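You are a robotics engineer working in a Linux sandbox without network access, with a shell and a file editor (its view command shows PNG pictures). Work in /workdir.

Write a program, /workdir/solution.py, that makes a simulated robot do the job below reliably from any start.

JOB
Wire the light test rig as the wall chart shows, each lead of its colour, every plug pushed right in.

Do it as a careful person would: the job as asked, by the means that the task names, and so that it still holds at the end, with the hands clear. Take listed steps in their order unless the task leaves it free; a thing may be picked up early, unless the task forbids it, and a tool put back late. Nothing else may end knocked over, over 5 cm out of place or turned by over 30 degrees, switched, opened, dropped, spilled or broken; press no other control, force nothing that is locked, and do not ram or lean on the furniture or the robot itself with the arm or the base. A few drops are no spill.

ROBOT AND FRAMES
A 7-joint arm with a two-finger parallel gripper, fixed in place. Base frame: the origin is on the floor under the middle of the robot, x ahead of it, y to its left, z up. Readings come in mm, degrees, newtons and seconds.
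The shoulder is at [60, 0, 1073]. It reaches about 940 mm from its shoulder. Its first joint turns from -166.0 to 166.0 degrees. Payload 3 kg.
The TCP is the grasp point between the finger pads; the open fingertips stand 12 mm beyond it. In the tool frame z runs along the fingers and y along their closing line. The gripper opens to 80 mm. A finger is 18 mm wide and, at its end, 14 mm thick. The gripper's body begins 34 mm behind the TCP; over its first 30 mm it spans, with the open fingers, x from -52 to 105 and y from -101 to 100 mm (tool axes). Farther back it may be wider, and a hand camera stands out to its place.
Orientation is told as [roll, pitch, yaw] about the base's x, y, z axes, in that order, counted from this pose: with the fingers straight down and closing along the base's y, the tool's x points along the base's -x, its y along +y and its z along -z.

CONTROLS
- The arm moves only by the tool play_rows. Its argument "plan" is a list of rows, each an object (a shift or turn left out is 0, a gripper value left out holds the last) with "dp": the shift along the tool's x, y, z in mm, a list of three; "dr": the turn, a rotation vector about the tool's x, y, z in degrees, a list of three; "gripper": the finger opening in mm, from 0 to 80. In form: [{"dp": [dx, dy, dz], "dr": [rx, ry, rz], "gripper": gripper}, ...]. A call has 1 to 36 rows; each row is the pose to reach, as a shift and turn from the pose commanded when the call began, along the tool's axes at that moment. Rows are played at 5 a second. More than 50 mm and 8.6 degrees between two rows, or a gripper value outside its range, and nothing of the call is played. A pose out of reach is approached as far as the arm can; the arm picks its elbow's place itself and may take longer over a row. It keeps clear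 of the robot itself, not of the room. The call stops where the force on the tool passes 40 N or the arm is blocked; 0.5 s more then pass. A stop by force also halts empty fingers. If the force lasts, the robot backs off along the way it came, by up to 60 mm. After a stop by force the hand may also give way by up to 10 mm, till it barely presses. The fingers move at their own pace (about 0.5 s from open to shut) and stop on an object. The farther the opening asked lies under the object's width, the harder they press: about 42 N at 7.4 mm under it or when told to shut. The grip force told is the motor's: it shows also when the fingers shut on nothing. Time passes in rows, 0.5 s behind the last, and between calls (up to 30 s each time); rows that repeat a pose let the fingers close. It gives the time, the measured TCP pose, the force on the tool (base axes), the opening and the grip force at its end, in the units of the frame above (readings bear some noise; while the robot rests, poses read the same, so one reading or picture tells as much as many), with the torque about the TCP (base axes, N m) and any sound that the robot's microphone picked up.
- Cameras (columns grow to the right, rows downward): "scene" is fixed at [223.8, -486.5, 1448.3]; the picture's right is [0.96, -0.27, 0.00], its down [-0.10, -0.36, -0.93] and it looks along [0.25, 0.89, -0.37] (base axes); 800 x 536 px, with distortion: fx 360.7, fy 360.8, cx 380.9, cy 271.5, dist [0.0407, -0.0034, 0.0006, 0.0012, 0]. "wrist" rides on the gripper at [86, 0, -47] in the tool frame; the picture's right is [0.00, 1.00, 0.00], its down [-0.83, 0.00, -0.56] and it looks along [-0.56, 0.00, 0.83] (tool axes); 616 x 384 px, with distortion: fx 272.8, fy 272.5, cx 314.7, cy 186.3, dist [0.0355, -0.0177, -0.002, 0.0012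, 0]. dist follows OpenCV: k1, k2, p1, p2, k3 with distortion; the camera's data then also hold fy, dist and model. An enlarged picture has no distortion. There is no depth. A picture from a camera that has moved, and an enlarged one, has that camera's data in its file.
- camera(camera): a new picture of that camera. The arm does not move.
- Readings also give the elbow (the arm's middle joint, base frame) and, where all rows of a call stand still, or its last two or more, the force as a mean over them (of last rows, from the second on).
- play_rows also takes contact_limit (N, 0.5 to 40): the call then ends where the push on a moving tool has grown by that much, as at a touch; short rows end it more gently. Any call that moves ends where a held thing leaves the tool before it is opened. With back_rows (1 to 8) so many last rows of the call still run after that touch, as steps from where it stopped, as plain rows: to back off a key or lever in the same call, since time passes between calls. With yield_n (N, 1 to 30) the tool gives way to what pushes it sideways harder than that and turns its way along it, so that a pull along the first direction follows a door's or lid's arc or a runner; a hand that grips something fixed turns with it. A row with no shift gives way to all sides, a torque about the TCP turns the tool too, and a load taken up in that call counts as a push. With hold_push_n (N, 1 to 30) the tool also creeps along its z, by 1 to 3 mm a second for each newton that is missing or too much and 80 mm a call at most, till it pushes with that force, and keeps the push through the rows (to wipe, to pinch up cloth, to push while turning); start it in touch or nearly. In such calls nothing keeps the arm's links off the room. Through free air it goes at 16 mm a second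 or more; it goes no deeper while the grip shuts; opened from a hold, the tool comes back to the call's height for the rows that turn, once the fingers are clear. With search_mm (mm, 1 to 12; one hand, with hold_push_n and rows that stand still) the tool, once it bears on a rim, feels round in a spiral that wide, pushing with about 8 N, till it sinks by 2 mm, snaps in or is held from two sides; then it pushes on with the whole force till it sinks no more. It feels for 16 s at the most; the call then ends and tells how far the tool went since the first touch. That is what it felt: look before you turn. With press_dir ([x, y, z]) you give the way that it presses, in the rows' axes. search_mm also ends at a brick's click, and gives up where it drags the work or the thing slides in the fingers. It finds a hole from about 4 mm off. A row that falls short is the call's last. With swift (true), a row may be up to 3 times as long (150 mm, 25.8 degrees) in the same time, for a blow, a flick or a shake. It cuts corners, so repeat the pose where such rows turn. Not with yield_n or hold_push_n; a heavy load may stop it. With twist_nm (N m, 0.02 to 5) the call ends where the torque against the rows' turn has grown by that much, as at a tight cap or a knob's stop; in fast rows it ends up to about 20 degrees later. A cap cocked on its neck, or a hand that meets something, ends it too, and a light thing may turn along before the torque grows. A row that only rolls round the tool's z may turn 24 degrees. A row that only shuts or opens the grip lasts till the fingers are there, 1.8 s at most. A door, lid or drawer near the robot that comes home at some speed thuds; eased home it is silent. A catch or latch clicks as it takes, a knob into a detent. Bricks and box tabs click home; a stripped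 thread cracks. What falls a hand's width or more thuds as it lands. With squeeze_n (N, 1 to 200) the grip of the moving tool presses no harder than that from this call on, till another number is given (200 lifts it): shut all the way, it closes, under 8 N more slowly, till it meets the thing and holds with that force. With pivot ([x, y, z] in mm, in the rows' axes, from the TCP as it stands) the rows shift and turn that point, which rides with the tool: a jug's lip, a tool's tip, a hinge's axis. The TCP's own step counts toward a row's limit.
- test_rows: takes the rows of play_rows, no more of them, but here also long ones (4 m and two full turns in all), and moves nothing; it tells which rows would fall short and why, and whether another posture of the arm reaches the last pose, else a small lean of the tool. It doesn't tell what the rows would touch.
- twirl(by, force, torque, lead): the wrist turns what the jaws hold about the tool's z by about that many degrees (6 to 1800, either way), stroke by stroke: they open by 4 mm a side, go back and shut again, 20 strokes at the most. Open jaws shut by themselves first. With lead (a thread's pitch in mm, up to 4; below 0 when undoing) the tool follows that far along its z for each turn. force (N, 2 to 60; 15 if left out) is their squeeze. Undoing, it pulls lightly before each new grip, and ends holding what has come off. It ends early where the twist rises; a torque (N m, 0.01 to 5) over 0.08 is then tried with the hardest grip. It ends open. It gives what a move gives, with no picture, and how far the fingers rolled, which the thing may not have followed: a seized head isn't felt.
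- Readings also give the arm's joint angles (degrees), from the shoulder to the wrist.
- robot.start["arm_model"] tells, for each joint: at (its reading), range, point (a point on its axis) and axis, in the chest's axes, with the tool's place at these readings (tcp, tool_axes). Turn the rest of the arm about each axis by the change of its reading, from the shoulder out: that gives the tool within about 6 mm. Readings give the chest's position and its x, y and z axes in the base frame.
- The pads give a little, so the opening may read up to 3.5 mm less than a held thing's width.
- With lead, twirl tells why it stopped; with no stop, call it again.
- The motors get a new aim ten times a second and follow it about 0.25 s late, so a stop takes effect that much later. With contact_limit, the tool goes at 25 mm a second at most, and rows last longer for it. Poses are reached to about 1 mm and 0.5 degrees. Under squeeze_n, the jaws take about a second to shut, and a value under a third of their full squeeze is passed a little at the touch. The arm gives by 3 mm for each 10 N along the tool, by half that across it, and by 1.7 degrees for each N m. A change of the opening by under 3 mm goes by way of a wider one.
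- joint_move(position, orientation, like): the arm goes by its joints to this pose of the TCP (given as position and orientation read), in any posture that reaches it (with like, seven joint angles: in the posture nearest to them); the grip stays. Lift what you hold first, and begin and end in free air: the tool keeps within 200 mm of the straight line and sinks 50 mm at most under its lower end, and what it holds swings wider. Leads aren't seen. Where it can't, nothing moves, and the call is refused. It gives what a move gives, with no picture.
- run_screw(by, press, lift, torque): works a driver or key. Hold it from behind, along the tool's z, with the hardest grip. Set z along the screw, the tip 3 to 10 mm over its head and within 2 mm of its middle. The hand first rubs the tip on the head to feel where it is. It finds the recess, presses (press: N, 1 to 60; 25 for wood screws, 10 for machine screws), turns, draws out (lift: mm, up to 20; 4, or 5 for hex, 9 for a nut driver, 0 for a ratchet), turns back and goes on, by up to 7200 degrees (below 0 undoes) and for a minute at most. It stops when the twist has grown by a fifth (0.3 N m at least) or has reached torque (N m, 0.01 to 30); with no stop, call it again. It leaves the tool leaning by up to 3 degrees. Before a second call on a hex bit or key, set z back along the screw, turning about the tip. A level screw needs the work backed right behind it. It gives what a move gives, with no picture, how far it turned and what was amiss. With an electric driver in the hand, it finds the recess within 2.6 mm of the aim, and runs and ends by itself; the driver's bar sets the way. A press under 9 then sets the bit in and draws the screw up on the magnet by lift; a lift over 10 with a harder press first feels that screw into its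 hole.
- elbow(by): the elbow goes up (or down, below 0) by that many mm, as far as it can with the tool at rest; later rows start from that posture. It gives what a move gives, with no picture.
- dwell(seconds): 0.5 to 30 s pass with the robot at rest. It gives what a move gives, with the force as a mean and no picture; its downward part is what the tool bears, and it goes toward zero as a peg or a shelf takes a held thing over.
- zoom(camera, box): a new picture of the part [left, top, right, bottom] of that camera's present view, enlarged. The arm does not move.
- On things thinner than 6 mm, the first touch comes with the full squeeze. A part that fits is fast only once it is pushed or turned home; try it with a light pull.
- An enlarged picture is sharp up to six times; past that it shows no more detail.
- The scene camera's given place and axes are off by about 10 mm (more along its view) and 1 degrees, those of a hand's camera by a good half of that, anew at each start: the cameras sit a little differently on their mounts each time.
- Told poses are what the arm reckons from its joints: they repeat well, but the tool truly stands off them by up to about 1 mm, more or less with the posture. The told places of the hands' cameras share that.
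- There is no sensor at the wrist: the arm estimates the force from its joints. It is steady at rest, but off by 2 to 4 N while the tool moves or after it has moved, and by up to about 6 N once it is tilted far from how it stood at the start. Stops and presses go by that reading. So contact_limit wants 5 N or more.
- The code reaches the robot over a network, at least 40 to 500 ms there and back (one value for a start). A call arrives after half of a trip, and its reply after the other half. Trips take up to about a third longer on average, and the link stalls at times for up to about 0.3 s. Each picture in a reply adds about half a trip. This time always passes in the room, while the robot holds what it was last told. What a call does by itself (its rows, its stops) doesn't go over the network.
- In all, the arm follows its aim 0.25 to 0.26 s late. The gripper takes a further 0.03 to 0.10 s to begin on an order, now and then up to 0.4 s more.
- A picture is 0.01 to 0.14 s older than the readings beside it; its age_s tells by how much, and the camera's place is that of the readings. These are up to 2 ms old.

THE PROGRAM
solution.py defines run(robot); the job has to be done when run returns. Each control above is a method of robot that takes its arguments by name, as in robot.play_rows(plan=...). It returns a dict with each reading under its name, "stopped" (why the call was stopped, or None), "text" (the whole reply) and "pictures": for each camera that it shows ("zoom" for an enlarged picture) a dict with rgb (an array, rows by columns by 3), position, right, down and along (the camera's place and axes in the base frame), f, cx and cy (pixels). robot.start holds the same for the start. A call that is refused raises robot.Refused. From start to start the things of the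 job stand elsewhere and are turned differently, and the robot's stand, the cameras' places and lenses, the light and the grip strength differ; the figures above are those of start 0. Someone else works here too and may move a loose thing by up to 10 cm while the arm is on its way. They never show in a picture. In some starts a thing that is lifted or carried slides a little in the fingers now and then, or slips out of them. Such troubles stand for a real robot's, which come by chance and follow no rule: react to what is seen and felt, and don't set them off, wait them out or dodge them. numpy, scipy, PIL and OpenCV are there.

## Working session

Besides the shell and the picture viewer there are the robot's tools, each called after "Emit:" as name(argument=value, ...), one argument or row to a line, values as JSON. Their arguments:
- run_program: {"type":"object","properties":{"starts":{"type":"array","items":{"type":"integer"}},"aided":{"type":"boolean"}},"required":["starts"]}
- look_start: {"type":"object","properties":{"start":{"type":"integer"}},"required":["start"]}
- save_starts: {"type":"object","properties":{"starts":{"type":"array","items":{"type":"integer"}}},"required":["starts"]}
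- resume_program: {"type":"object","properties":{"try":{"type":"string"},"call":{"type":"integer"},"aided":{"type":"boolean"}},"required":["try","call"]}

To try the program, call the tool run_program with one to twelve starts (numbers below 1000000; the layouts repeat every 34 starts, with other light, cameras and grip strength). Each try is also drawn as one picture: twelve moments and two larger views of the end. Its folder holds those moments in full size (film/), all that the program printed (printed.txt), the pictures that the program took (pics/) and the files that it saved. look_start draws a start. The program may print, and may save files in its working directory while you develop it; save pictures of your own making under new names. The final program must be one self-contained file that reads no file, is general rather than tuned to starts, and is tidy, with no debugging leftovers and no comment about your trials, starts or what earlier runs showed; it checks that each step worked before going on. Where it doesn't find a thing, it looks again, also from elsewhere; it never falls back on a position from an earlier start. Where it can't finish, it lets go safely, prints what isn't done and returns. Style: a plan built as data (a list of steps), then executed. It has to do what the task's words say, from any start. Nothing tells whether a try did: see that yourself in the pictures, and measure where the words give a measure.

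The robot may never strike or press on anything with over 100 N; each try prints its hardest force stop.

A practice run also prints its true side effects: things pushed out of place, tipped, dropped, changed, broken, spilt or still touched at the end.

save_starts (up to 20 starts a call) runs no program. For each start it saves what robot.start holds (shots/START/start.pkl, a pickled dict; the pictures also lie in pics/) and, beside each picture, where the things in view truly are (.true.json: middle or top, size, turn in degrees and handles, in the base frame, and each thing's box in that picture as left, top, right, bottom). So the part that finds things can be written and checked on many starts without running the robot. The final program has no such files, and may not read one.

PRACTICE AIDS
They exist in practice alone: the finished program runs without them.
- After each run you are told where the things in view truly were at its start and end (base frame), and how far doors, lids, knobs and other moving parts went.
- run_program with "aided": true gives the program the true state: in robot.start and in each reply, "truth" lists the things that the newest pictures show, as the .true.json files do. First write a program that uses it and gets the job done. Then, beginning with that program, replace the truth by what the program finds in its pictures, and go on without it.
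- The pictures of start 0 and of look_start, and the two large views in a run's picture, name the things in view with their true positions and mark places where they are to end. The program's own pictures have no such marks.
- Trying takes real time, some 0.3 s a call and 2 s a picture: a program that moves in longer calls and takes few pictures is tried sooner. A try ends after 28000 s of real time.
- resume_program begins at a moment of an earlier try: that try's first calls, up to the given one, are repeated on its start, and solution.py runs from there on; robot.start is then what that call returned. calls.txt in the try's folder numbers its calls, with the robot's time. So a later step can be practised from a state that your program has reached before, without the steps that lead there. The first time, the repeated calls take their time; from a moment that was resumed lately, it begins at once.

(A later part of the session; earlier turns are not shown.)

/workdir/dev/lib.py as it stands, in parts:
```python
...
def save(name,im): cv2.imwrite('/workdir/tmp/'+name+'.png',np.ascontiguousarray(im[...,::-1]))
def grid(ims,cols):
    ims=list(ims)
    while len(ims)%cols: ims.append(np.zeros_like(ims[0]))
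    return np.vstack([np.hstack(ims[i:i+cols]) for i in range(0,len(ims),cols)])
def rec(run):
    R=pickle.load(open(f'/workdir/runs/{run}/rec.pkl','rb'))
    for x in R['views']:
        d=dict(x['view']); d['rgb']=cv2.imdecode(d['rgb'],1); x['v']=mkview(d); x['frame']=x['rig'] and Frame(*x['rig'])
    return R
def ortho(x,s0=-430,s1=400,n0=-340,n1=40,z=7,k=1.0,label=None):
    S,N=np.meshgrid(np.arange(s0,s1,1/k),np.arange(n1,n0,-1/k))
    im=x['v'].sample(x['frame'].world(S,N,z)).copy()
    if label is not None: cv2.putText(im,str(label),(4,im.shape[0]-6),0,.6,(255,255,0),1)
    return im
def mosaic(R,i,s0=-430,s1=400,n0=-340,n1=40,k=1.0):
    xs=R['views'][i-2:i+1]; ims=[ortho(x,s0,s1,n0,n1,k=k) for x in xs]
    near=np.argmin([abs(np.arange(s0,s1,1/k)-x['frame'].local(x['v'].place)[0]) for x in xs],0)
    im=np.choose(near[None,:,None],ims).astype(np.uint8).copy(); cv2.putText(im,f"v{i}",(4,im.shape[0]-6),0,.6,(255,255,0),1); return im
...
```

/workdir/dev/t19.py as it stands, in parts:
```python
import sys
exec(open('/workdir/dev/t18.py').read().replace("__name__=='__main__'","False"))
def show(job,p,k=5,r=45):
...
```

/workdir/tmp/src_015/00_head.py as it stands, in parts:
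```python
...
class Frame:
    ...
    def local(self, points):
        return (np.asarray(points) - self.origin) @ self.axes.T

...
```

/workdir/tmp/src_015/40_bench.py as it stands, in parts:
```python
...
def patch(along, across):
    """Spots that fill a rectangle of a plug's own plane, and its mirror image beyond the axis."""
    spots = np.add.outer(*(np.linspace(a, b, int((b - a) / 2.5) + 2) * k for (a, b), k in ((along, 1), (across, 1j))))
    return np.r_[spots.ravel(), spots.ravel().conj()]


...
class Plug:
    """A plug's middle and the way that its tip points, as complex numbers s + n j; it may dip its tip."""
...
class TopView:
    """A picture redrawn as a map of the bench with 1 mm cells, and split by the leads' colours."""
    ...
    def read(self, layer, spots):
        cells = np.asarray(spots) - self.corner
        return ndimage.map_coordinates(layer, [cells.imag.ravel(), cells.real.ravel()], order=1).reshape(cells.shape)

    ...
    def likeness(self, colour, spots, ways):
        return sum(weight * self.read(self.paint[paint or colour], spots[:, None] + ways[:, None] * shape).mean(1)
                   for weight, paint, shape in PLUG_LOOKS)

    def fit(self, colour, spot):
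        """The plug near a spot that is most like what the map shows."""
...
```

View /workdir/tmp/a.png

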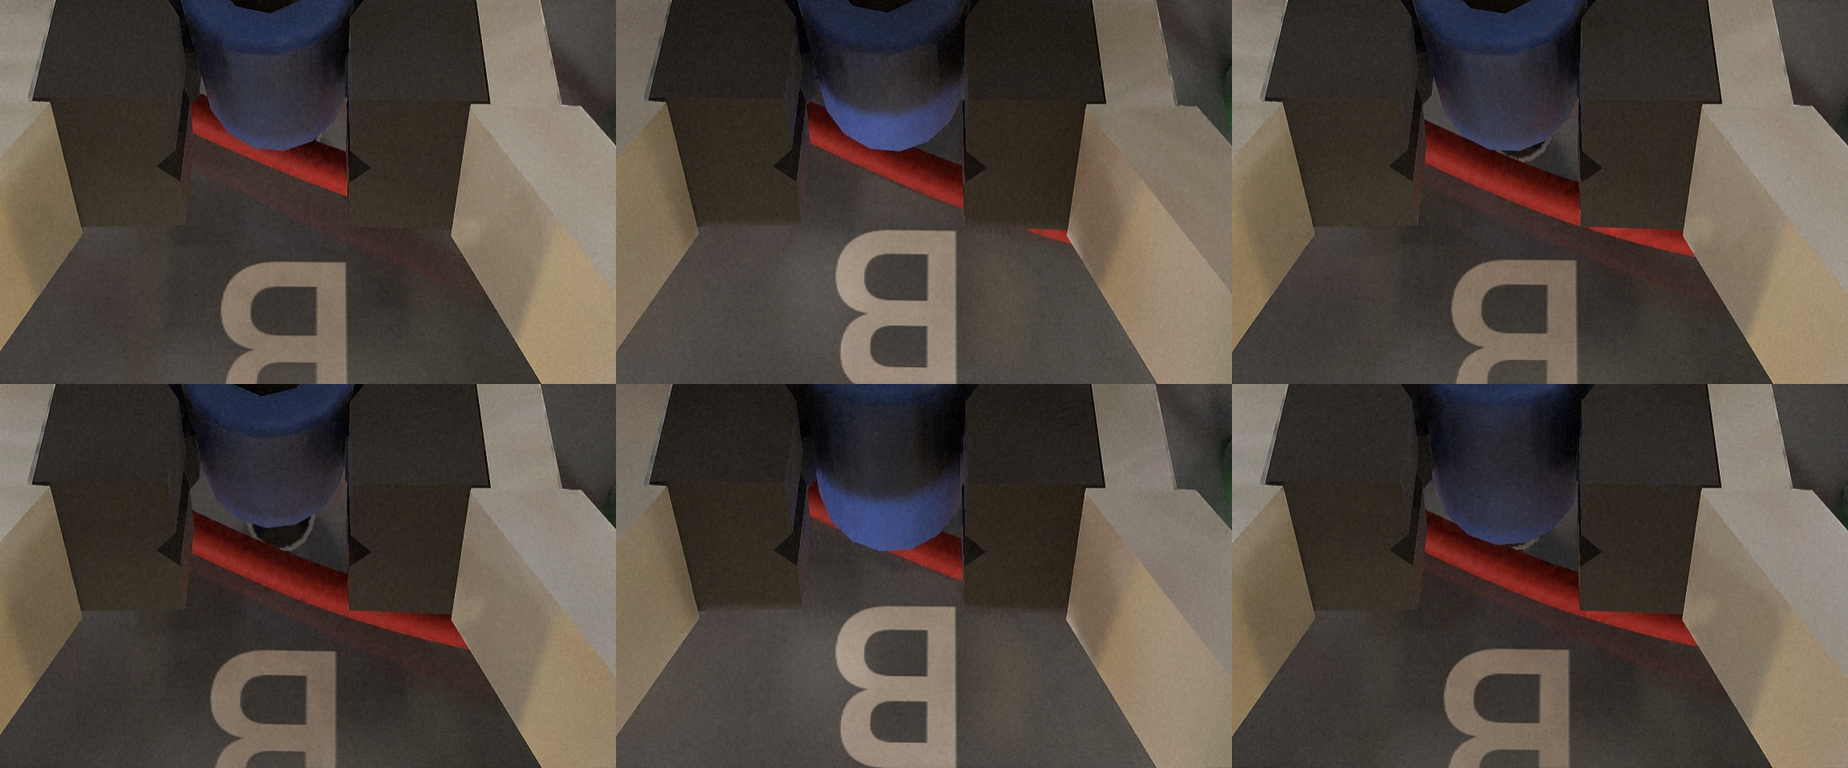

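View /workdir/tmp/b.png

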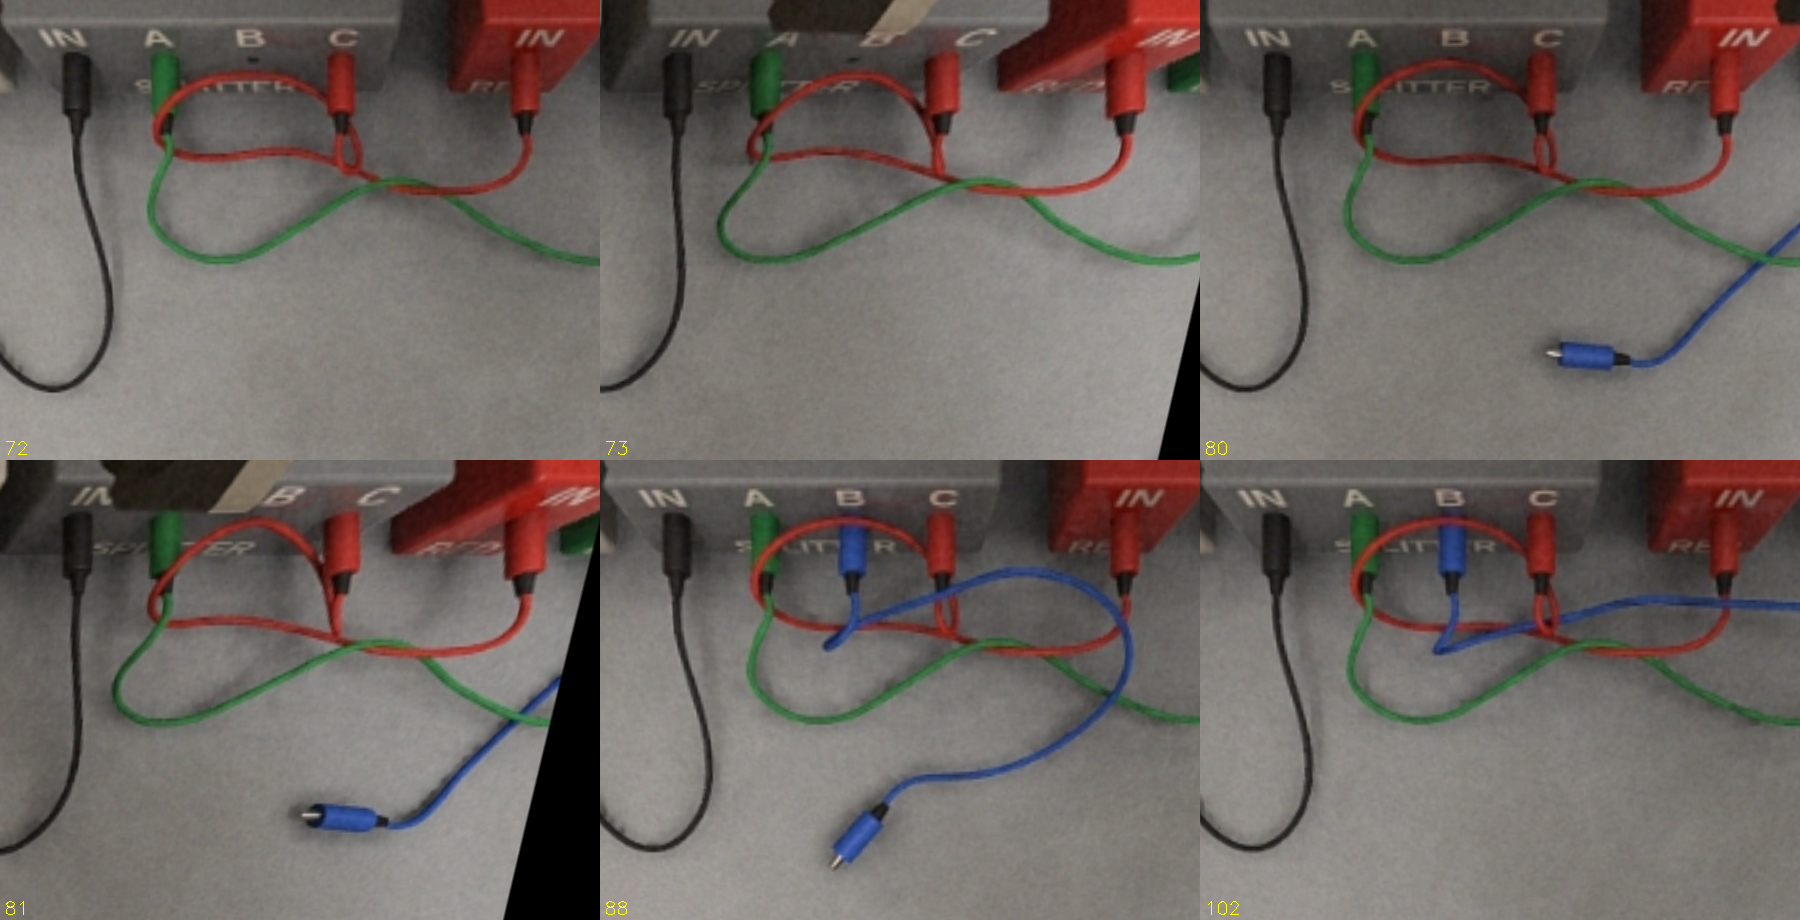

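```bash
cd /workdir && cat > dev/t37.py <<'E'
exec(open('/workdir/dev/lib.py').read())
R=rec('027_start128')
save('b',grid([mosaic(R,i,-250,250,-340,30) for i in (13,29,33,39,45,51)],3))
E
python3 dev/t37.py
```

```text
(no output)
```

View /workdir/tmp/b.png

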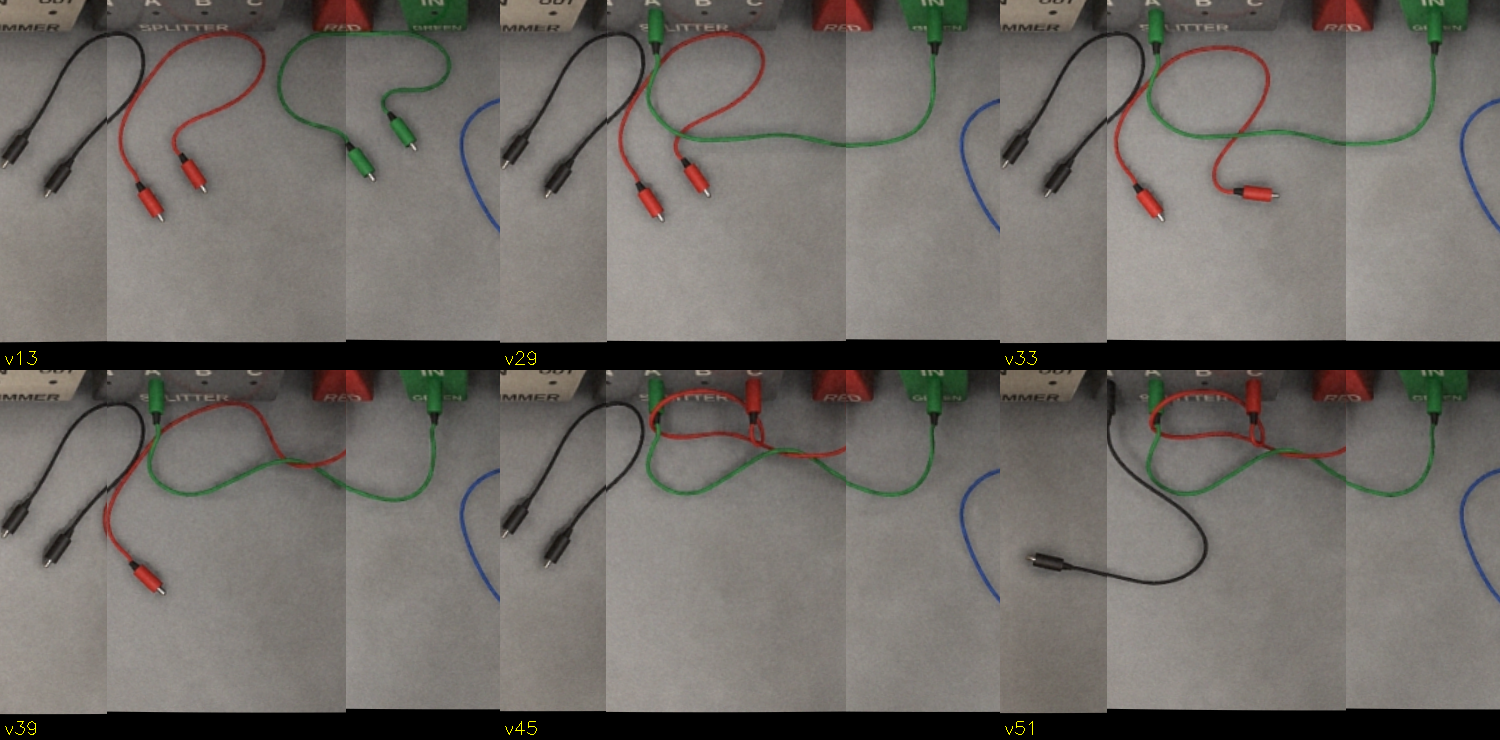

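```bash
cd /workdir && cat dev/build.sh; cat dev/debug.py 2>/dev/null | head -120; ls dev; cat dev/t34.py
```

```text
#!/bin/bash
cd /workdir
if [ "$1" = clean ]; then cat src/*.py > solution.py; else
(cat src/*.py; python - "$1" <<'P'
import sys
print(open('dev/debug.py').read().replace('EXTRA',open(sys.argv[1]).read() if sys.argv[1] else ''))
P
) > solution.py; fi
python -m py_compile solution.py && wc -l solution.py


import pickle, functools, time, traceback
_run=run; LOG=open('log.txt','w'); REC=dict(views=[],events=[]); CTX=dict(job=None,stack=[])
def log(*a):
    print(*a,file=LOG); LOG.flush()
def _c(z): return f"({z.real:.0f},{z.imag:.0f})"
def _plug(p): return f"{p.colour[0] if p.colour!='black' else 'k'}{_c(p.spot)}@{np.angle(p.way/1j,deg=True):.0f}"
def _truth(job,truth):
    out=[]
    for t in truth or []:
        if 'plug' in t['name']:
            s,n,z=job.rig.local(t['centre']); out.append((t['name'].split()[0],round(float(s),1),round(float(n),1),round(float(z),1),round(wrap(t['yaw']+90-job.rig.heading)),t.get('tilt')))
    return out
class Spy:
    def __init__(s,robot): s.r=robot; s.start=robot.start; s.Refused=robot.Refused; s.k=0; s.truth=None
    def __getattr__(s,name):
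        def call(**kw):
            r=getattr(s.r,name)(**kw); s.k+=1; job=CTX['job']
            if 'truth' in r and r.get('pictures'): s.truth=r['truth']
            if name not in('camera','zoom') and job and job.rig:
                p=job.rig.local(r['position']); opts={k:v for k,v in kw.items() if k not in('plan','press_dir')}
                f=np.array(r.get('mean force',r['ft_force']))@job.rig.axes.T
                extra={k:v for k,v in r.items() if k in('heard','the tool went since the first touch')}
                log(f"   #{s.k} t{r['clock']:.0f} {'/'.join(CTX['stack'][1:])} {name[:4]}{len(kw.get('plan',[]))} {opts or ''} at {p[0]:.1f},{p[1]:.1f},{p[2]:.1f} w{r['gripper_width']:.1f} f{np.round(f)} q{np.round(r['joint angles']).astype(int)}",r['stopped'] or '',extra or '')
                if kw.get('hold_push_n'): log('      TEXT',r['text'].replace('\n',' | '))
            return r
        return call
def traced(cls,name,after=None,before=None):
    f=getattr(cls,name)
    @functools.wraps(f)
    def g(self,*a,**k):
        CTX['job']=self; CTX['stack'].append(name)
        try:
            if before: before(self,*a)
            r=f(self,*a,**k)
            if after: after(self,r,*a)
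            return r
        except Trouble as e:
            log('TROUBLE in',name,e); raise
        finally: CTX['stack'].pop()
    setattr(cls,name,g)
_vo=Eye.view_of
def _view_of(self,picture):
    v=_vo(self,picture); job=CTX['job']
    if True:
        d=dict(v.__dict__); d['rgb']=cv2.imencode('.png',v.rgb)[1]
        REC['views'].append(dict(view=d,stack=list(CTX['stack']),k=job.robot.k,rig=job.rig and (job.rig.origin,job.rig.heading),seated=list(job.filled),sockets=dict(job.sockets),truth=job.robot.truth,held=job.held and {**job.held.grasp.__dict__,'plug':job.held.plug.__dict__}))
    return v
Eye.view_of=_view_of
def _check(job):
    T=[t for t in job.robot.truth or [] if 'black' in t['name']]
    return ''
def a_survey(job,r,*a): log(f"SURVEY v{len(REC['views'])-1}",*[_plug(p)+f":{p.likeness:.2f}" for p in sorted(job.survey.loose,key=lambda p:p.spot.real)],'| IN',*[f"{p.socket[:3]}{p.socket[-2:]}:{p.likeness:.1f},{p.spot.imag+12.5:.0f}" for p in job.survey.inserted],'| TW',*[round(g[0]-job.twins.guesses[0][0]) for g in job.twins.guesses[1:]],_check(job))
def a_move(job,m,lead,*a):
    g=m.grasp; log('MOVE',m.goal.socket,'PLUG' if m.plugs_in else 'SHIFT',f"cost {m.cost:.2f} swing {m.swing:.0f}",g and f'{_plug(g.plug)} f{g.facing} {_c(complex(g.along))} a{g.aside} k{g.skew} g{g.gap} l{g.lift} d{g.plug.dip}')
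for n in ('find_rig','find_sockets','read_chart','wire','pick','carry','lay_down','let_go','insert','push_in','press_home','look_from_aside','recover','rise','inspect','tug','check_seat','check_hold'):
    if hasattr(Wiring,n): traced(Wiring,n)
traced(Wiring,'handiest_order',lambda job,r:log('NOTE order',[l.sockets[1] for l in r]))
traced(Wiring,'feel_bench',lambda job,r:log('RIG',job.rig,job.eye.mount.round(2)))
traced(Wiring,'look_over_bench',a_survey); traced(Wiring,'choose_move',a_move); traced(Wiring,'look_closer',lambda job,r,*a:(LOG.write(f'  v{len(REC["views"])-1} '),a_move(job,r[1],None)))
_dip=TopView.dip
def _dip2(self,side,plug):
    d=_dip(self,side,plug); job=CTX['job']; T=[t for t in _truth(job,job.robot.truth) if abs(complex(t[1],t[2])-plug.spot)<10]
    log('   DIP',d,'true',[(t[5],t[3]) for t in T],'base',round(abs(side.nadir-self.nadir))); return d
TopView.dip=_dip2
EXTRA
def run(robot):
    try: _run(Spy(robot))
    except Exception: log(traceback.format_exc()); print(traceback.format_exc())
    finally:
        job=CTX['job']; REC['rig']=(job.rig.origin,job.rig.heading); REC['sockets']=job.sockets
        pickle.dump(REC,open('rec.pkl','wb'))
base.py
brief.sh
build.sh
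cam.py
carrywatch.py
debug.py
ed.py
ex1.py
ex2.py
ex3.py
ex4.py
extra1.py
extra2.py
extra3.py
fin.py
kin.py
layouts.py
lib.py
mont.py
sv.py
t1.py
t10.py
t11.py
t12.py
t13.py
t14.py
t15.py
t16.py
t17.py
t18.py
t19.py
t2.py
t20.py
t21.py
t22.py
t23.py
t24.py
t25.py
t26.py
t27.py
t28.py
t29.py
t3.py
t30.py
t31.py
t32.py
t33.py
t34.py
t35.py
t36.py
t37.py
t4.py
t5.py
t6.py
t7.py
t8.py
t9.py
exec(open('/workdir/dev/lib.py').read())
import re
out=[]
for run in sorted(os.listdir('runs')):
    if not re.match(r'01[3-8]_',run) or not os.path.exists(f'runs/{run}/rec.pkl'): continue
    R=pickle.load(open(f'runs/{run}/rec.pkl','rb')); L=open(f'runs/{run}/log.txt').read().split('\n')
    for i,l in enumerate(L):
        m=re.search(r'DIP (-?\d+) true \[\((\d+), ([\d.]+)',l)
        if not m: continue
        n=re.match(r'  v(\d+) MOVE .* (\w)\((-?\d+),(-?\d+)\)@(-?\d+)',L[i+1])
        if not n: continue
        k=int(n[1]); a,b=R['views'][k-1],R['views'][k]
        out.append(dict(run=run,k=k,a=a['view'],b=b['view'],rig=a['rig'],colour={'k':'black','r':'red','g':'green','b':'blue'}[n[2]],spot=complex(int(n[3]),int(n[4])),est=int(m[1]),true=90-int(m[2]),z=float(m[3])))
print(len(out))
C=[]
for r in out:
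    rig=Frame(*r['rig']); tops=[]
    for key in 'ab':
        d=dict(r[key]); d['rgb']=cv2.imdecode(d['rgb'],1); tops.append(TopView(mkview(d),rig))
    p=tops[0].fit(r['colour'],r['spot'])
    shape=np.add.outer(np.arange(-50,26,0.5),1j*np.arange(-20,20.1,0.5))
    crops=[t.view.sample(rig.at(p.spot+p.way*shape,7)) for t in tops]
    C.append(dict({k:v for k,v in r.items() if k not in 'ab'},plug=p.__dict__,crops=crops,tops=[dict(nadir=t.nadir,h=rig.local(t.view.place)[2],paint={c:(t.paint[c]*255).astype(np.uint8) for c in t.paint} if 0 else (t.paint[r['colour']]*255).astype(np.uint8),other=(np.max([t.paint[c] for c in COLOURS if c!=r['colour']],0)*255).astype(np.uint8)) for t in tops]))
pickle.dump(C,open('tmp/dip2.pkl','wb'))
bad=[c for c in C if abs(c['est']-c['true'])>4 or abs(c['true'])>8]
print([(c['run'],c['k'],c['est'],c['true']) for c in bad])
ims=[]
for c in bad:
    im=cv2.resize(np.hstack(c['crops']),None,fx=1.4,fy=1.4); cv2.putText(im,f"{c['est']}/{c['true']}",(3,15),0,.6,(255,255,0),2); ims.append(np.pad(im,((2,2),(4,4),(0,0))))
save('a',grid(ims,6))
```

```bash
cd /workdir && cat > dev/t38.py <<'E'
exec(open('/workdir/dev/lib.py').read())
import re,time
from multiprocessing import Pool
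def finish(top,colour,spot,way,score):
    body = spot + way * patch((-11, 11), (0.5, 5.5))
    solid = np.mean(np.max([top.read(paint, body) for paint in top.paint.values()], 0) > 0.35)
    return Plug(colour, spot, way, score - 2 * (1 - solid))
def refine(top,colour,spot,way,stages):
    for shift, turns in stages:
        steps = shift * np.arange(-2, 3)
        a, b, turn = (grid.ravel() for grid in np.meshgrid(steps, steps[1:-1], turns))
        ways = way * np.exp(1j * np.radians(turn))
        spots = spot + ways * (a + 1j * b)
        scores = top.likeness(colour, spots, ways)
        spot, way = spots[scores.argmax()], ways[scores.argmax()]
    return finish(top,colour,spot,way,scores.max())
ST=[(4,np.arange(-15,16,15)),(1.5,np.arange(-12,13,4)),(0.5,np.arange(-3,4))]
ST2=[(3,np.arange(-20,21,10)),(1.5,np.arange(-8,9,4)),(0.5,np.arange(-3,4))]
def multi(top,colour,spot,st=ST):
    return max((refine(top,colour,spot,w,st) for w in np.exp(1j*np.radians(np.arange(0,360,45)))),key=lambda p:p.likeness)
def work(run):
    R=rec(run); rng=np.random.default_rng(0); out=[]
    for i,x in enumerate(R['views']):
        if i<13 or not x['truth'] or x['stack'][-1] not in('look_over_bench','look_closer'): continue
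        if x['stack'][-1]=='look_over_bench' and i%3: continue
        top=TopView(x['v'],x['frame'])
        for t in x['truth']:
            if 'plug' not in t['name']: continue
            s,n,z=x['frame'].local(t['centre']); sp=complex(s,n)
            if z>14 or abs(sp-top.nadir)>(175 if x['stack'][-1]=='look_over_bench' else 70) or top.read(top.seen,np.array([sp]))[0]<1: continue
            col=t['name'].split()[0]; st=sp+complex(*rng.uniform(-4,4,2))
            row=[run,i,col,np.round(sp)]
            for f in (top.fit,partial(multi,top),partial(multi,top,st=ST2)):
                t0=time.time(); p=f(col,st); row.append((abs(p.spot-sp),p.likeness,np.angle(p.way,deg=True),time.time()-t0))
            out.append(row)
    return out
if __name__=='__main__':
    runs=[r for r in sorted(os.listdir('runs')) if re.match(sys.argv[1],r)]
    with Pool(2) as P: O=sum(P.map(work,runs),[])
    pickle.dump(O,open('tmp/fit.pkl','wb'))
    A=np.array([r[4:] for r in O]); print(len(O),'bad',(A[:,:,0]>4.5).sum(0),'mean like',A[:,:,1].mean(0).round(3).tolist(),'time',A[:,:,3].mean(0).round(3).tolist())
    for r,a in zip(O,A):
        if a[:,0].max()>4.5 or np.ptp(a[:,1])>0.15: print(r[:4],a[:,:3].round(1).tolist())
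E
time python3 dev/t38.py '027' | cut -c1-200 | tail -50
```

```text
516 bad [4 3 2] mean like [1.403, 1.402, 1.403] time [0.006, 0.019, 0.018]
['027_start125', 20, 'black', np.complex128(-239-248j)] [[10.5, 0.4, -44.0], [4.8, 0.5, 150.0], [10.3, 0.4, -44.0]]
['027_start130', 66, 'green', np.complex128(123-146j)] [[5.3, 1.2, 177.0], [5.3, 1.2, 177.0], [5.4, 1.2, 177.0]]
['027_start132', 21, 'black', np.complex128(-256-153j)] [[1.6, 1.4, -82.0], [3.1, 1.0, -81.0], [1.5, 1.4, -83.0]]
['027_start132', 24, 'black', np.complex128(-256-153j)] [[9.4, 0.8, -121.0], [8.5, 0.9, 83.0], [0.7, 1.3, -83.0]]
['027_start132', 36, 'black', np.complex128(-256-153j)] [[9.1, 0.9, 118.0], [1.1, 1.3, -82.0], [1.2, 1.3, -82.0]]
real	0m28.715s
user	0m48.903s
sys	0m1.272s
```

```bash
cd /workdir && ls runs | cut -c1-3 | sort | uniq -c | tr '\n' ' '; time python3 dev/t38.py '01[2-68]' | cut -c1-200 | tail -50; cat > dev/t37.py <<'E'
exec(open('/workdir/dev/lib.py').read())
R=rec('027_start125'); Q=rec('027_start132')
save('b',grid([ortho(R['views'][20],-320,-160,-320,-160,k=3),ortho(Q['views'][24],-330,-170,-230,-70,k=3),ortho(Q['views'][21],-330,-170,-230,-70,k=3)],3))
E
python3 dev/t37.py
```

```text
      1 003       1 004       1 005       2 006      10 007       2 008       4 009      10 010       1 011      12 012       4 013      12 014       8 015      12 017      12 018       1 019       1 020       1 021       1 022       1 023       1 024       1 025       1 026      12 027 2308 bad [17 18 18] mean like [1.408, 1.407, 1.407] time [0.006, 0.019, 0.018]
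['012_start10', 27, 'green', np.complex128(101-155j)] [[2.1, 1.5, -69.0], [1.6, 1.4, -67.0], [1.3, 1.1, -64.0]]
['012_start11', 14, 'black', np.complex128(-219-178j)] [[0.9, 1.1, -90.0], [0.9, 1.1, -90.0], [7.8, 1.0, 99.0]]
['012_start11', 19, 'black', np.complex128(-210-268j)] [[5.2, 1.2, -81.0], [5.1, 1.2, -81.0], [5.1, 1.2, -81.0]]
['012_start11', 44, 'black', np.complex128(-326-179j)] [[6.2, 1.1, 42.0], [6.2, 1.1, 42.0], [6.3, 1.1, 42.0]]
['012_start11', 69, 'black', np.complex128(-219-129j)] [[2.4, 1.4, 92.0], [4.7, 1.4, 91.0], [2.6, 1.4, 91.0]]
['012_start11', 184, 'black', np.complex128(-155-85j)] [[6.0, 1.3, 76.0], [4.4, 1.3, 76.0], [4.5, 1.3, 75.0]]
['012_start13', 47, 'green', np.complex128(191-256j)] [[3.5, 0.8, -108.0], [3.5, 0.8, 72.0], [1.6, 0.6, 72.0]]
['012_start3', 15, 'black', np.complex128(-179-157j)] [[3.1, 1.4, 40.0], [2.7, 1.3, 38.0], [2.8, 1.1, 37.0]]
['012_start5', 60, 'blue', np.complex128(198-233j)] [[6.2, 1.2, -83.0], [6.2, 1.2, -83.0], [6.2, 1.2, -82.0]]
['012_start5', 78, 'green', np.complex128(78-142j)] [[5.4, 1.3, -43.0], [5.4, 1.3, -43.0], [5.4, 1.3, -43.0]]
['012_start5', 78, 'blue', np.complex128(-101-94j)] [[4.7, 1.4, -170.0], [4.2, 1.4, -167.0], [4.8, 1.4, -169.0]]
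['012_start5', 102, 'green', np.complex128(108-99j)] [[9.9, 0.2, -128.0], [0.3, 0.4, -41.0], [0.5, 0.4, -42.0]]
['013_start10', 26, 'green', np.complex128(101-155j)] [[1.9, 1.5, -71.0], [1.7, 1.5, -70.0], [0.9, 1.1, -67.0]]
['013_start10', 42, 'red', np.complex128(-44-218j)] [[2.4, 1.4, -125.0], [1.8, 1.4, -124.0], [1.1, 1.2, -122.0]]
['013_start5', 72, 'blue', np.complex128(185-232j)] [[1.3, -0.1, 114.0], [5.8, 0.1, -69.0], [4.0, 0.1, -72.0]]
['014_start11', 26, 'black', np.complex128(-204-176j)] [[5.2, 1.0, 63.0], [5.2, 1.0, 63.0], [5.0, 1.0, 64.0]]
['014_start24', 20, 'black', np.complex128(-232-113j)] [[1.1, 1.1, -79.0], [6.4, 1.0, -74.0], [1.2, 1.1, -79.0]]
['014_start25', 66, 'blue', np.complex128(178-120j)] [[6.4, 1.3, 18.0], [6.4, 1.3, 18.0], [6.3, 1.3, 19.0]]
['014_start27', 66, 'blue', np.complex128(287-156j)] [[1.8, 0.3, 79.0], [8.7, 0.4, -98.0], [6.3, 0.6, 81.0]]
['014_start28', 18, 'black', np.complex128(-170-152j)] [[2.7, 1.5, -68.0], [1.6, 1.4, -70.0], [0.7, 1.2, -72.0]]
['014_start28', 59, 'black', np.complex128(-170-152j)] [[5.3, 1.3, -67.0], [5.3, 1.3, -67.0], [5.0, 1.3, -67.0]]
['014_start28', 68, 'black', np.complex128(-270-188j)] [[9.4, 1.1, -60.0], [9.4, 1.1, -60.0], [7.3, 1.1, -59.0]]
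['014_start28', 77, 'black', np.complex128(-270-188j)] [[10.2, 1.1, -60.0], [10.2, 1.1, -60.0], [7.6, 1.0, -61.0]]
['014_start28', 86, 'black', np.complex128(-270-188j)] [[10.4, 1.1, -60.0], [10.4, 1.1, -60.0], [10.1, 1.1, -60.0]]
['014_start28', 99, 'green', np.complex128(103-175j)] [[2.6, 1.5, -59.0], [1.9, 1.4, -62.0], [1.1, 1.2, -64.0]]
['014_start28', 153, 'black', np.complex128(-170-152j)] [[2.0, 1.4, -67.0], [3.5, 1.3, -64.0], [2.2, 1.5, -67.0]]
['014_start28', 234, 'black', np.complex128(-312-215j)] [[2.2, 1.5, -59.0], [1.3, 1.4, -61.0], [0.8, 1.3, -62.0]]
['014_start28', 280, 'red', np.complex128(-224-131j)] [[1.2, 0.3, -95.0], [1.2, 0.4, 69.0], [3.2, 0.5, 70.0]]
['014_start28', 316, 'black', np.complex128(-170-152j)] [[8.5, 1.3, -66.0], [7.4, 1.3, -67.0], [7.0, 1.3, -67.0]]
['014_start28', 334, 'black', np.complex128(-170-152j)] [[6.3, 1.3, -67.0], [6.3, 1.3, -65.0], [6.3, 1.3, -67.0]]
['015_start28', 24, 'black', np.complex128(-123-131j)] [[2.9, 1.5, -67.0], [1.5, 1.4, -70.0], [0.8, 1.1, -72.0]]
['015_start32', 26, 'black', np.complex128(-156-141j)] [[4.8, 1.0, 97.0], [4.8, 1.0, 97.0], [4.8, 1.0, 96.0]]
['018_start118', 14, 'black', np.complex128(-284-169j)] [[6.2, -0.3, 155.0], [7.1, 0.1, -60.0], [7.1, 0.1, -59.0]]
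real	1m59.124s
user	3m35.251s
sys	0m4.894s
```

View /workdir/tmp/b.png

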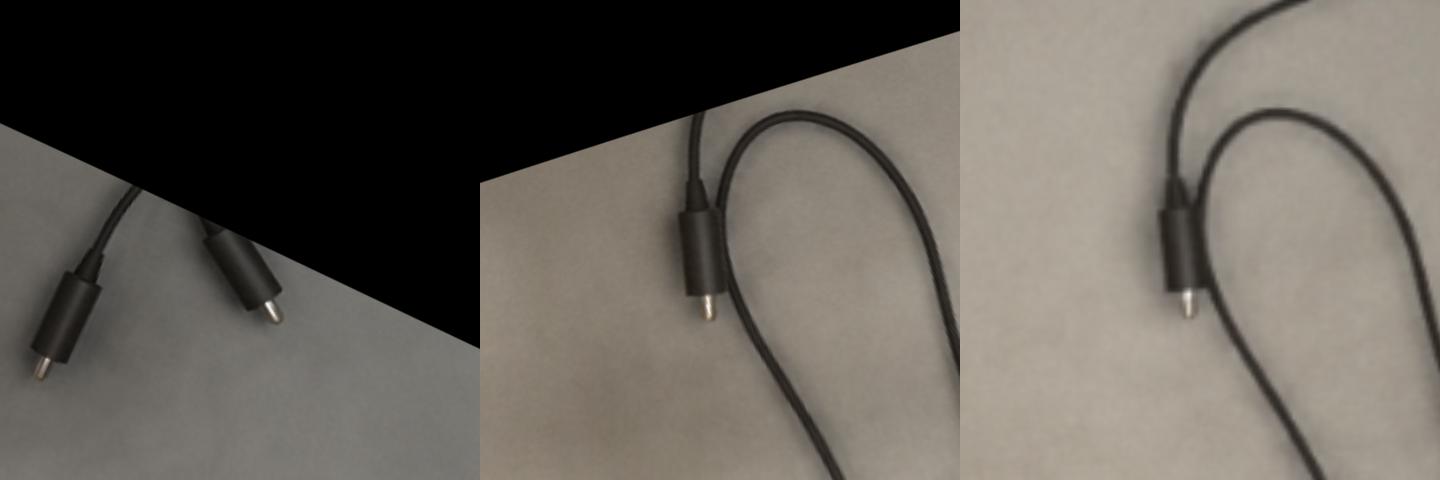

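```bash
cd /workdir && sed -i 's/^ST=.*/ST=[(4,np.arange(-15,16,15)),(3,np.arange(-8,9,8)),(1.5,np.arange(-12,13,4)),(0.5,np.arange(-3,4))]/; s/^ST2=.*/ST2=[(4,np.arange(-15,16,15)),(2,np.arange(-12,13,6)),(1,np.arange(-6,7,3)),(0.5,np.arange(-3,4))]/' dev/t38.py && time python3 dev/t38.py '01[2-68]|027' | cut -c1-200 | sed 's/np.complex128//' | awk 'NR==1||1' | tail -50
```

```text
2824 bad [21 21 21] mean like [1.407, 1.408, 1.408] time [0.006, 0.022, 0.021]
['012_start11', 19, 'black', (-210-268j)] [[5.2, 1.2, -81.0], [5.2, 1.2, -82.0], [5.2, 1.2, -81.0]]
['012_start11', 44, 'black', (-326-179j)] [[6.2, 1.1, 42.0], [6.2, 1.1, 42.0], [6.1, 1.1, 42.0]]
['012_start11', 184, 'black', (-155-85j)] [[6.0, 1.3, 76.0], [6.0, 1.3, 76.0], [4.4, 1.3, 76.0]]
['012_start13', 47, 'green', (191-256j)] [[3.5, 0.8, -108.0], [3.8, 0.8, 72.0], [5.9, 0.6, 72.0]]
['012_start5', 60, 'blue', (198-233j)] [[6.2, 1.2, -83.0], [6.2, 1.2, -83.0], [6.0, 1.2, -83.0]]
['012_start5', 78, 'green', (78-142j)] [[5.4, 1.3, -43.0], [5.4, 1.3, -43.0], [5.5, 1.3, -42.0]]
['012_start5', 78, 'blue', (-101-94j)] [[4.7, 1.4, -170.0], [4.7, 1.4, -169.0], [4.6, 1.4, -170.0]]
['012_start5', 102, 'green', (108-99j)] [[9.9, 0.2, -128.0], [0.3, 0.4, -41.0], [0.5, 0.5, -41.0]]
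['013_start5', 72, 'blue', (185-232j)] [[1.3, -0.1, 114.0], [6.2, 0.1, -68.0], [6.2, 0.1, -70.0]]
['014_start11', 26, 'black', (-204-176j)] [[5.2, 1.0, 63.0], [5.0, 1.0, 63.0], [6.6, 1.0, 65.0]]
['014_start24', 20, 'black', (-232-113j)] [[1.1, 1.1, -79.0], [6.4, 1.0, -74.0], [6.3, 1.0, -68.0]]
['014_start25', 66, 'blue', (178-120j)] [[6.4, 1.3, 18.0], [6.2, 1.3, 18.0], [5.9, 1.4, 18.0]]
['014_start27', 66, 'blue', (287-156j)] [[1.8, 0.3, 79.0], [6.3, 0.5, 82.0], [8.7, 0.4, -98.0]]
['014_start28', 59, 'black', (-170-152j)] [[5.3, 1.3, -67.0], [5.3, 1.3, -67.0], [5.3, 1.3, -67.0]]
['014_start28', 68, 'black', (-270-188j)] [[9.4, 1.1, -60.0], [9.4, 1.1, -60.0], [9.4, 1.1, -60.0]]
['014_start28', 77, 'black', (-270-188j)] [[10.2, 1.1, -60.0], [10.2, 1.1, -60.0], [10.2, 1.1, -60.0]]
['014_start28', 86, 'black', (-270-188j)] [[10.4, 1.1, -60.0], [10.4, 1.1, -60.0], [10.4, 1.1, -60.0]]
['014_start28', 280, 'red', (-224-131j)] [[1.2, 0.3, -95.0], [3.2, 0.5, 70.0], [3.5, 0.6, 70.0]]
['014_start28', 316, 'black', (-170-152j)] [[8.5, 1.3, -66.0], [6.9, 1.3, -68.0], [8.4, 1.3, -66.0]]
['014_start28', 334, 'black', (-170-152j)] [[6.3, 1.3, -67.0], [6.3, 1.3, -67.0], [6.3, 1.3, -67.0]]
['015_start32', 26, 'black', (-156-141j)] [[4.8, 1.0, 97.0], [4.8, 1.0, 97.0], [4.6, 1.0, 99.0]]
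['018_start118', 14, 'black', (-284-169j)] [[6.2, -0.3, 155.0], [5.0, 0.2, -52.0], [6.2, 0.1, -54.0]]
['027_start125', 20, 'black', (-239-248j)] [[10.5, 0.4, -44.0], [4.8, 0.5, 150.0], [5.9, 0.4, 153.0]]
['027_start130', 66, 'green', (123-146j)] [[5.3, 1.2, 177.0], [5.6, 1.2, 177.0], [5.2, 1.2, 177.0]]
['027_start132', 24, 'black', (-256-153j)] [[9.4, 0.8, -121.0], [2.9, 0.9, 123.0], [1.9, 1.2, -81.0]]
['027_start132', 36, 'black', (-256-153j)] [[9.1, 0.9, 118.0], [1.1, 1.3, -82.0], [1.0, 1.3, -83.0]]
real	2m26.284s
user	4m37.847s
sys	0m4.975s
```

```bash
cd /workdir && python3 - <<'E'
s=open('dev/t38.py').read()
s=s.replace("def work(run):","""def dense(top,colour,spot,stages):
    way=1.0
    for reach,pitch,turns in stages:
        along,across=(np.arange(-far,far+pitch/2,pitch) for far in (reach,reach*0.6))
        a, b, turn = (grid.ravel() for grid in np.meshgrid(along, across, turns))
        ways = way * np.exp(1j * np.radians(turn))
        spots = spot + ways * (a + 1j * b)
        scores = top.likeness(colour, spots, ways)
        spot, way = spots[scores.argmax()], ways[scores.argmax()]
    return finish(top,colour,spot,way,scores.max())
D1=[(10,2,np.arange(0,360,10)),(5,1,np.arange(-8,9,4)),(1.25,0.5,np.arange(-3,4))]
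D2=[(10,2,np.arange(0,360,15)),(5,1,np.arange(-12,13,4)),(1.25,0.5,np.arange(-3,4))]
def work(run):""")
s=s.replace("(top.fit,partial(multi,top),partial(multi,top,st=ST2))","(top.fit,partial(dense,top,stages=D1),partial(dense,top,stages=D2))")
open('dev/t38.py','w').write(s)
E
time python3 dev/t38.py '01[2-68]|027' | cut -c1-200 | sed 's/np.complex128//' | tail -50
```

```text
2824 bad [21 19 24] mean like [1.407, 1.407, 1.406] time [0.006, 0.027, 0.02]
['012_start11', 14, 'black', (-219-178j)] [[0.9, 1.1, -90.0], [7.6, 1.0, 99.0], [1.1, 1.1, -90.0]]
['012_start11', 19, 'black', (-210-268j)] [[5.2, 1.2, -81.0], [4.4, 1.2, -82.0], [4.4, 1.2, -82.0]]
['012_start11', 44, 'black', (-326-179j)] [[6.2, 1.1, 42.0], [6.2, 1.1, 42.0], [6.1, 1.1, 42.0]]
['012_start11', 184, 'black', (-155-85j)] [[6.0, 1.3, 76.0], [6.0, 1.3, 76.0], [5.7, 1.3, 76.0]]
['012_start13', 47, 'green', (191-256j)] [[3.5, 0.8, -108.0], [6.0, 0.6, -107.0], [5.8, 0.6, -109.0]]
['012_start5', 60, 'blue', (198-233j)] [[6.2, 1.2, -83.0], [6.0, 1.2, -83.0], [6.2, 1.2, -82.0]]
['012_start5', 78, 'green', (78-142j)] [[5.4, 1.3, -43.0], [5.6, 1.3, -43.0], [5.8, 1.3, -43.0]]
['012_start5', 78, 'blue', (-101-94j)] [[4.7, 1.4, -170.0], [4.7, 1.4, -170.0], [4.7, 1.4, -169.0]]
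['012_start5', 102, 'green', (108-99j)] [[9.9, 0.2, -128.0], [0.5, 0.5, -42.0], [0.4, 0.5, -41.0]]
['014_start11', 26, 'black', (-204-176j)] [[5.2, 1.0, 63.0], [6.5, 1.0, 64.0], [6.5, 1.0, 64.0]]
['014_start25', 66, 'blue', (178-120j)] [[6.4, 1.3, 18.0], [6.5, 1.3, 19.0], [6.2, 1.3, 19.0]]
['014_start28', 59, 'black', (-170-152j)] [[5.3, 1.3, -67.0], [5.1, 1.3, -67.0], [5.0, 1.3, -67.0]]
['014_start28', 68, 'black', (-270-188j)] [[9.4, 1.1, -60.0], [9.2, 1.1, -60.0], [9.2, 1.1, -60.0]]
['014_start28', 77, 'black', (-270-188j)] [[10.2, 1.1, -60.0], [10.0, 1.1, -59.0], [10.0, 1.1, -59.0]]
['014_start28', 86, 'black', (-270-188j)] [[10.4, 1.1, -60.0], [10.2, 1.2, -61.0], [10.2, 1.2, -61.0]]
['014_start28', 316, 'black', (-170-152j)] [[8.5, 1.3, -66.0], [8.3, 1.3, -66.0], [8.4, 1.3, -67.0]]
['014_start28', 334, 'black', (-170-152j)] [[6.3, 1.3, -67.0], [6.1, 1.3, -66.0], [6.3, 1.3, -67.0]]
['015_start32', 26, 'black', (-156-141j)] [[4.8, 1.0, 97.0], [4.9, 1.0, 97.0], [2.6, 1.0, -72.0]]
['018_start118', 14, 'black', (-284-169j)] [[6.2, -0.3, 155.0], [13.9, -0.2, -31.0], [13.9, -0.2, -31.0]]
['027_start125', 20, 'black', (-239-248j)] [[10.5, 0.4, -44.0], [10.9, 0.4, -45.0], [10.8, 0.4, -45.0]]
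['027_start130', 66, 'green', (123-146j)] [[5.3, 1.2, 177.0], [5.2, 1.2, 176.0], [5.2, 1.2, 176.0]]
['027_start132', 20, 'black', (-256-153j)] [[1.0, 1.3, -82.0], [1.0, 1.3, -82.0], [8.1, 0.8, 118.0]]
['027_start132', 21, 'black', (-256-153j)] [[1.6, 1.4, -82.0], [1.4, 1.4, -82.0], [7.7, 0.8, 118.0]]
['027_start132', 24, 'black', (-256-153j)] [[9.4, 0.8, -121.0], [1.0, 1.3, -82.0], [1.1, 1.3, -82.0]]
['027_start132', 28, 'black', (-256-153j)] [[0.9, 1.3, -82.0], [0.7, 1.3, -83.0], [5.6, 0.9, 120.0]]
['027_start132', 32, 'black', (-256-153j)] [[1.1, 1.3, -82.0], [0.7, 1.2, -83.0], [10.8, 0.8, 117.0]]
['027_start132', 33, 'black', (-256-153j)] [[1.7, 1.3, -82.0], [1.3, 1.3, -83.0], [5.7, 0.8, 120.0]]
['027_start132', 36, 'black', (-256-153j)] [[9.1, 0.9, 118.0], [1.0, 1.3, -82.0], [6.5, 1.0, 118.0]]
['027_start132', 40, 'black', (-256-153j)] [[0.9, 1.3, -82.0], [1.1, 1.3, -82.0], [5.0, 0.9, 121.0]]
real	2m37.161s
user	4m59.002s
sys	0m5.182s
```

```bash
cd /workdir && python3 - <<'E'
s=open('dev/t38.py').read()
s=s.replace("def work(run):","""BODY=patch((-11, 11), (0.5, 5.5))
def dense2(top,colour,spot,stages):
    way=1.0; solid=(np.max(list(top.paint.values()),0)>0.35).astype(np.float32)
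    for along,across,pitch,turns in stages:
        along,across=(np.arange(-far,far+pitch/2,pitch) for far in (along,across))
        a, b, turn = (grid.ravel() for grid in np.meshgrid(along, across, turns))
        ways = way * np.exp(1j * np.radians(turn))
        spots = spot + ways * (a + 1j * b)
        scores = top.likeness(colour, spots, ways)+2*(top.read(solid,spots[:,None]+ways[:,None]*BODY).mean(1)-1)
        spot, way = spots[scores.argmax()], ways[scores.argmax()]
    return Plug(colour,spot,way,scores.max())
E1=[(8,4,4, np.arange(0, 360, 15)), (8,4,4, np.r_[-8:9:8, 164:197:8]), (3,1.5,1.5, np.arange(-12, 13, 4)),(1,.5,0.5, np.arange(-3, 4))]
E2=[(10,6,2,np.arange(0,360,10)),(4,2,1,np.r_[-8:9:4,172:189:4]),(1,1,0.5,np.arange(-3,4))]
def work(run):""")
s=s.replace("(top.fit,partial(dense,top,stages=D1),partial(dense,top,stages=D2))","(top.fit,partial(dense2,top,stages=E1),partial(dense2,top,stages=E2))")
open('dev/t38.py','w').write(s)
E
time python3 dev/t38.py '01[2-68]|027' | cut -c1-200 | sed 's/np.complex128//' | tail -50
```

```text
2824 bad [21 17 16] mean like [1.407, 1.408, 1.408] time [0.006, 0.009, 0.036]
['012_start11', 19, 'black', (-210-268j)] [[5.2, 1.2, -81.0], [5.1, 1.2, -79.0], [5.2, 1.2, -80.0]]
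['012_start11', 44, 'black', (-326-179j)] [[6.2, 1.1, 42.0], [4.7, 1.1, 42.0], [5.5, 1.1, 42.0]]
['012_start11', 184, 'black', (-155-85j)] [[6.0, 1.3, 76.0], [4.5, 1.3, 76.0], [4.3, 1.3, 76.0]]
['012_start5', 60, 'blue', (198-233j)] [[6.2, 1.2, -83.0], [3.9, 1.3, -82.0], [3.9, 1.3, -82.0]]
['012_start5', 78, 'green', (78-142j)] [[5.4, 1.3, -43.0], [4.0, 1.3, -43.0], [4.1, 1.3, -42.0]]
['012_start5', 78, 'blue', (-101-94j)] [[4.7, 1.4, -170.0], [4.8, 1.4, -170.0], [5.0, 1.4, -170.0]]
['012_start5', 87, 'green', (-20-85j)] [[2.8, 0.8, -86.0], [4.7, 0.8, -85.0], [3.7, 0.9, -85.0]]
['012_start5', 102, 'green', (108-99j)] [[9.9, 0.2, -128.0], [0.5, 0.4, -43.0], [0.8, 0.4, -43.0]]
['013_start5', 72, 'blue', (185-232j)] [[1.3, -0.1, 114.0], [6.3, 0.1, 109.0], [6.3, 0.1, 109.0]]
['014_start11', 26, 'black', (-204-176j)] [[5.2, 1.0, 63.0], [5.3, 1.0, 64.0], [6.7, 1.0, 67.0]]
['014_start25', 66, 'blue', (178-120j)] [[6.4, 1.3, 18.0], [5.0, 1.4, 19.0], [4.9, 1.4, 19.0]]
['014_start27', 66, 'blue', (287-156j)] [[1.8, 0.3, 79.0], [4.2, 0.5, -99.0], [4.3, 0.5, 80.0]]
['014_start28', 59, 'black', (-170-152j)] [[5.3, 1.3, -67.0], [4.8, 1.3, -67.0], [4.8, 1.3, -67.0]]
['014_start28', 68, 'black', (-270-188j)] [[9.4, 1.1, -60.0], [9.4, 1.1, -60.0], [9.5, 1.1, -59.0]]
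['014_start28', 77, 'black', (-270-188j)] [[10.2, 1.1, -60.0], [10.2, 1.1, -60.0], [10.2, 1.1, -60.0]]
['014_start28', 86, 'black', (-270-188j)] [[10.4, 1.1, -60.0], [10.4, 1.1, -60.0], [9.9, 1.1, -61.0]]
['014_start28', 163, 'black', (-128-133j)] [[4.3, 1.2, -71.0], [4.7, 1.2, -71.0], [4.8, 1.2, -71.0]]
['014_start28', 172, 'black', (-128-133j)] [[3.5, 1.2, -71.0], [5.9, 1.2, -71.0], [5.7, 1.2, -71.0]]
['014_start28', 280, 'red', (-224-131j)] [[1.2, 0.3, -95.0], [3.4, 0.6, 65.0], [3.4, 0.6, -115.0]]
['014_start28', 316, 'black', (-170-152j)] [[8.5, 1.3, -66.0], [6.3, 1.3, -68.0], [6.5, 1.3, -67.0]]
['014_start28', 334, 'black', (-170-152j)] [[6.3, 1.3, -67.0], [6.3, 1.3, -66.0], [6.3, 1.3, -67.0]]
['015_start23', 42, 'red', (-30-303j)] [[0.4, 0.9, -88.0], [5.3, 1.0, -88.0], [5.7, 1.0, -88.0]]
['015_start32', 26, 'black', (-156-141j)] [[4.8, 1.0, 97.0], [4.6, 1.0, 100.0], [4.6, 1.0, 99.0]]
['018_start118', 14, 'black', (-284-169j)] [[6.2, -0.3, 155.0], [4.2, 0.3, 134.0], [4.2, 0.3, 133.0]]
['027_start125', 20, 'black', (-239-248j)] [[10.5, 0.4, -44.0], [3.7, 0.8, -43.0], [3.8, 0.8, -44.0]]
['027_start130', 66, 'green', (123-146j)] [[5.3, 1.2, 177.0], [3.9, 1.2, 178.0], [3.9, 1.2, 178.0]]
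['027_start132', 24, 'black', (-256-153j)] [[9.4, 0.8, -121.0], [0.9, 1.3, -82.0], [0.8, 1.3, -83.0]]
['027_start132', 36, 'black', (-256-153j)] [[9.1, 0.9, 118.0], [1.1, 1.3, -82.0], [1.3, 1.3, -82.0]]
real	2m30.078s
user	4m47.423s
sys	0m3.789s
```

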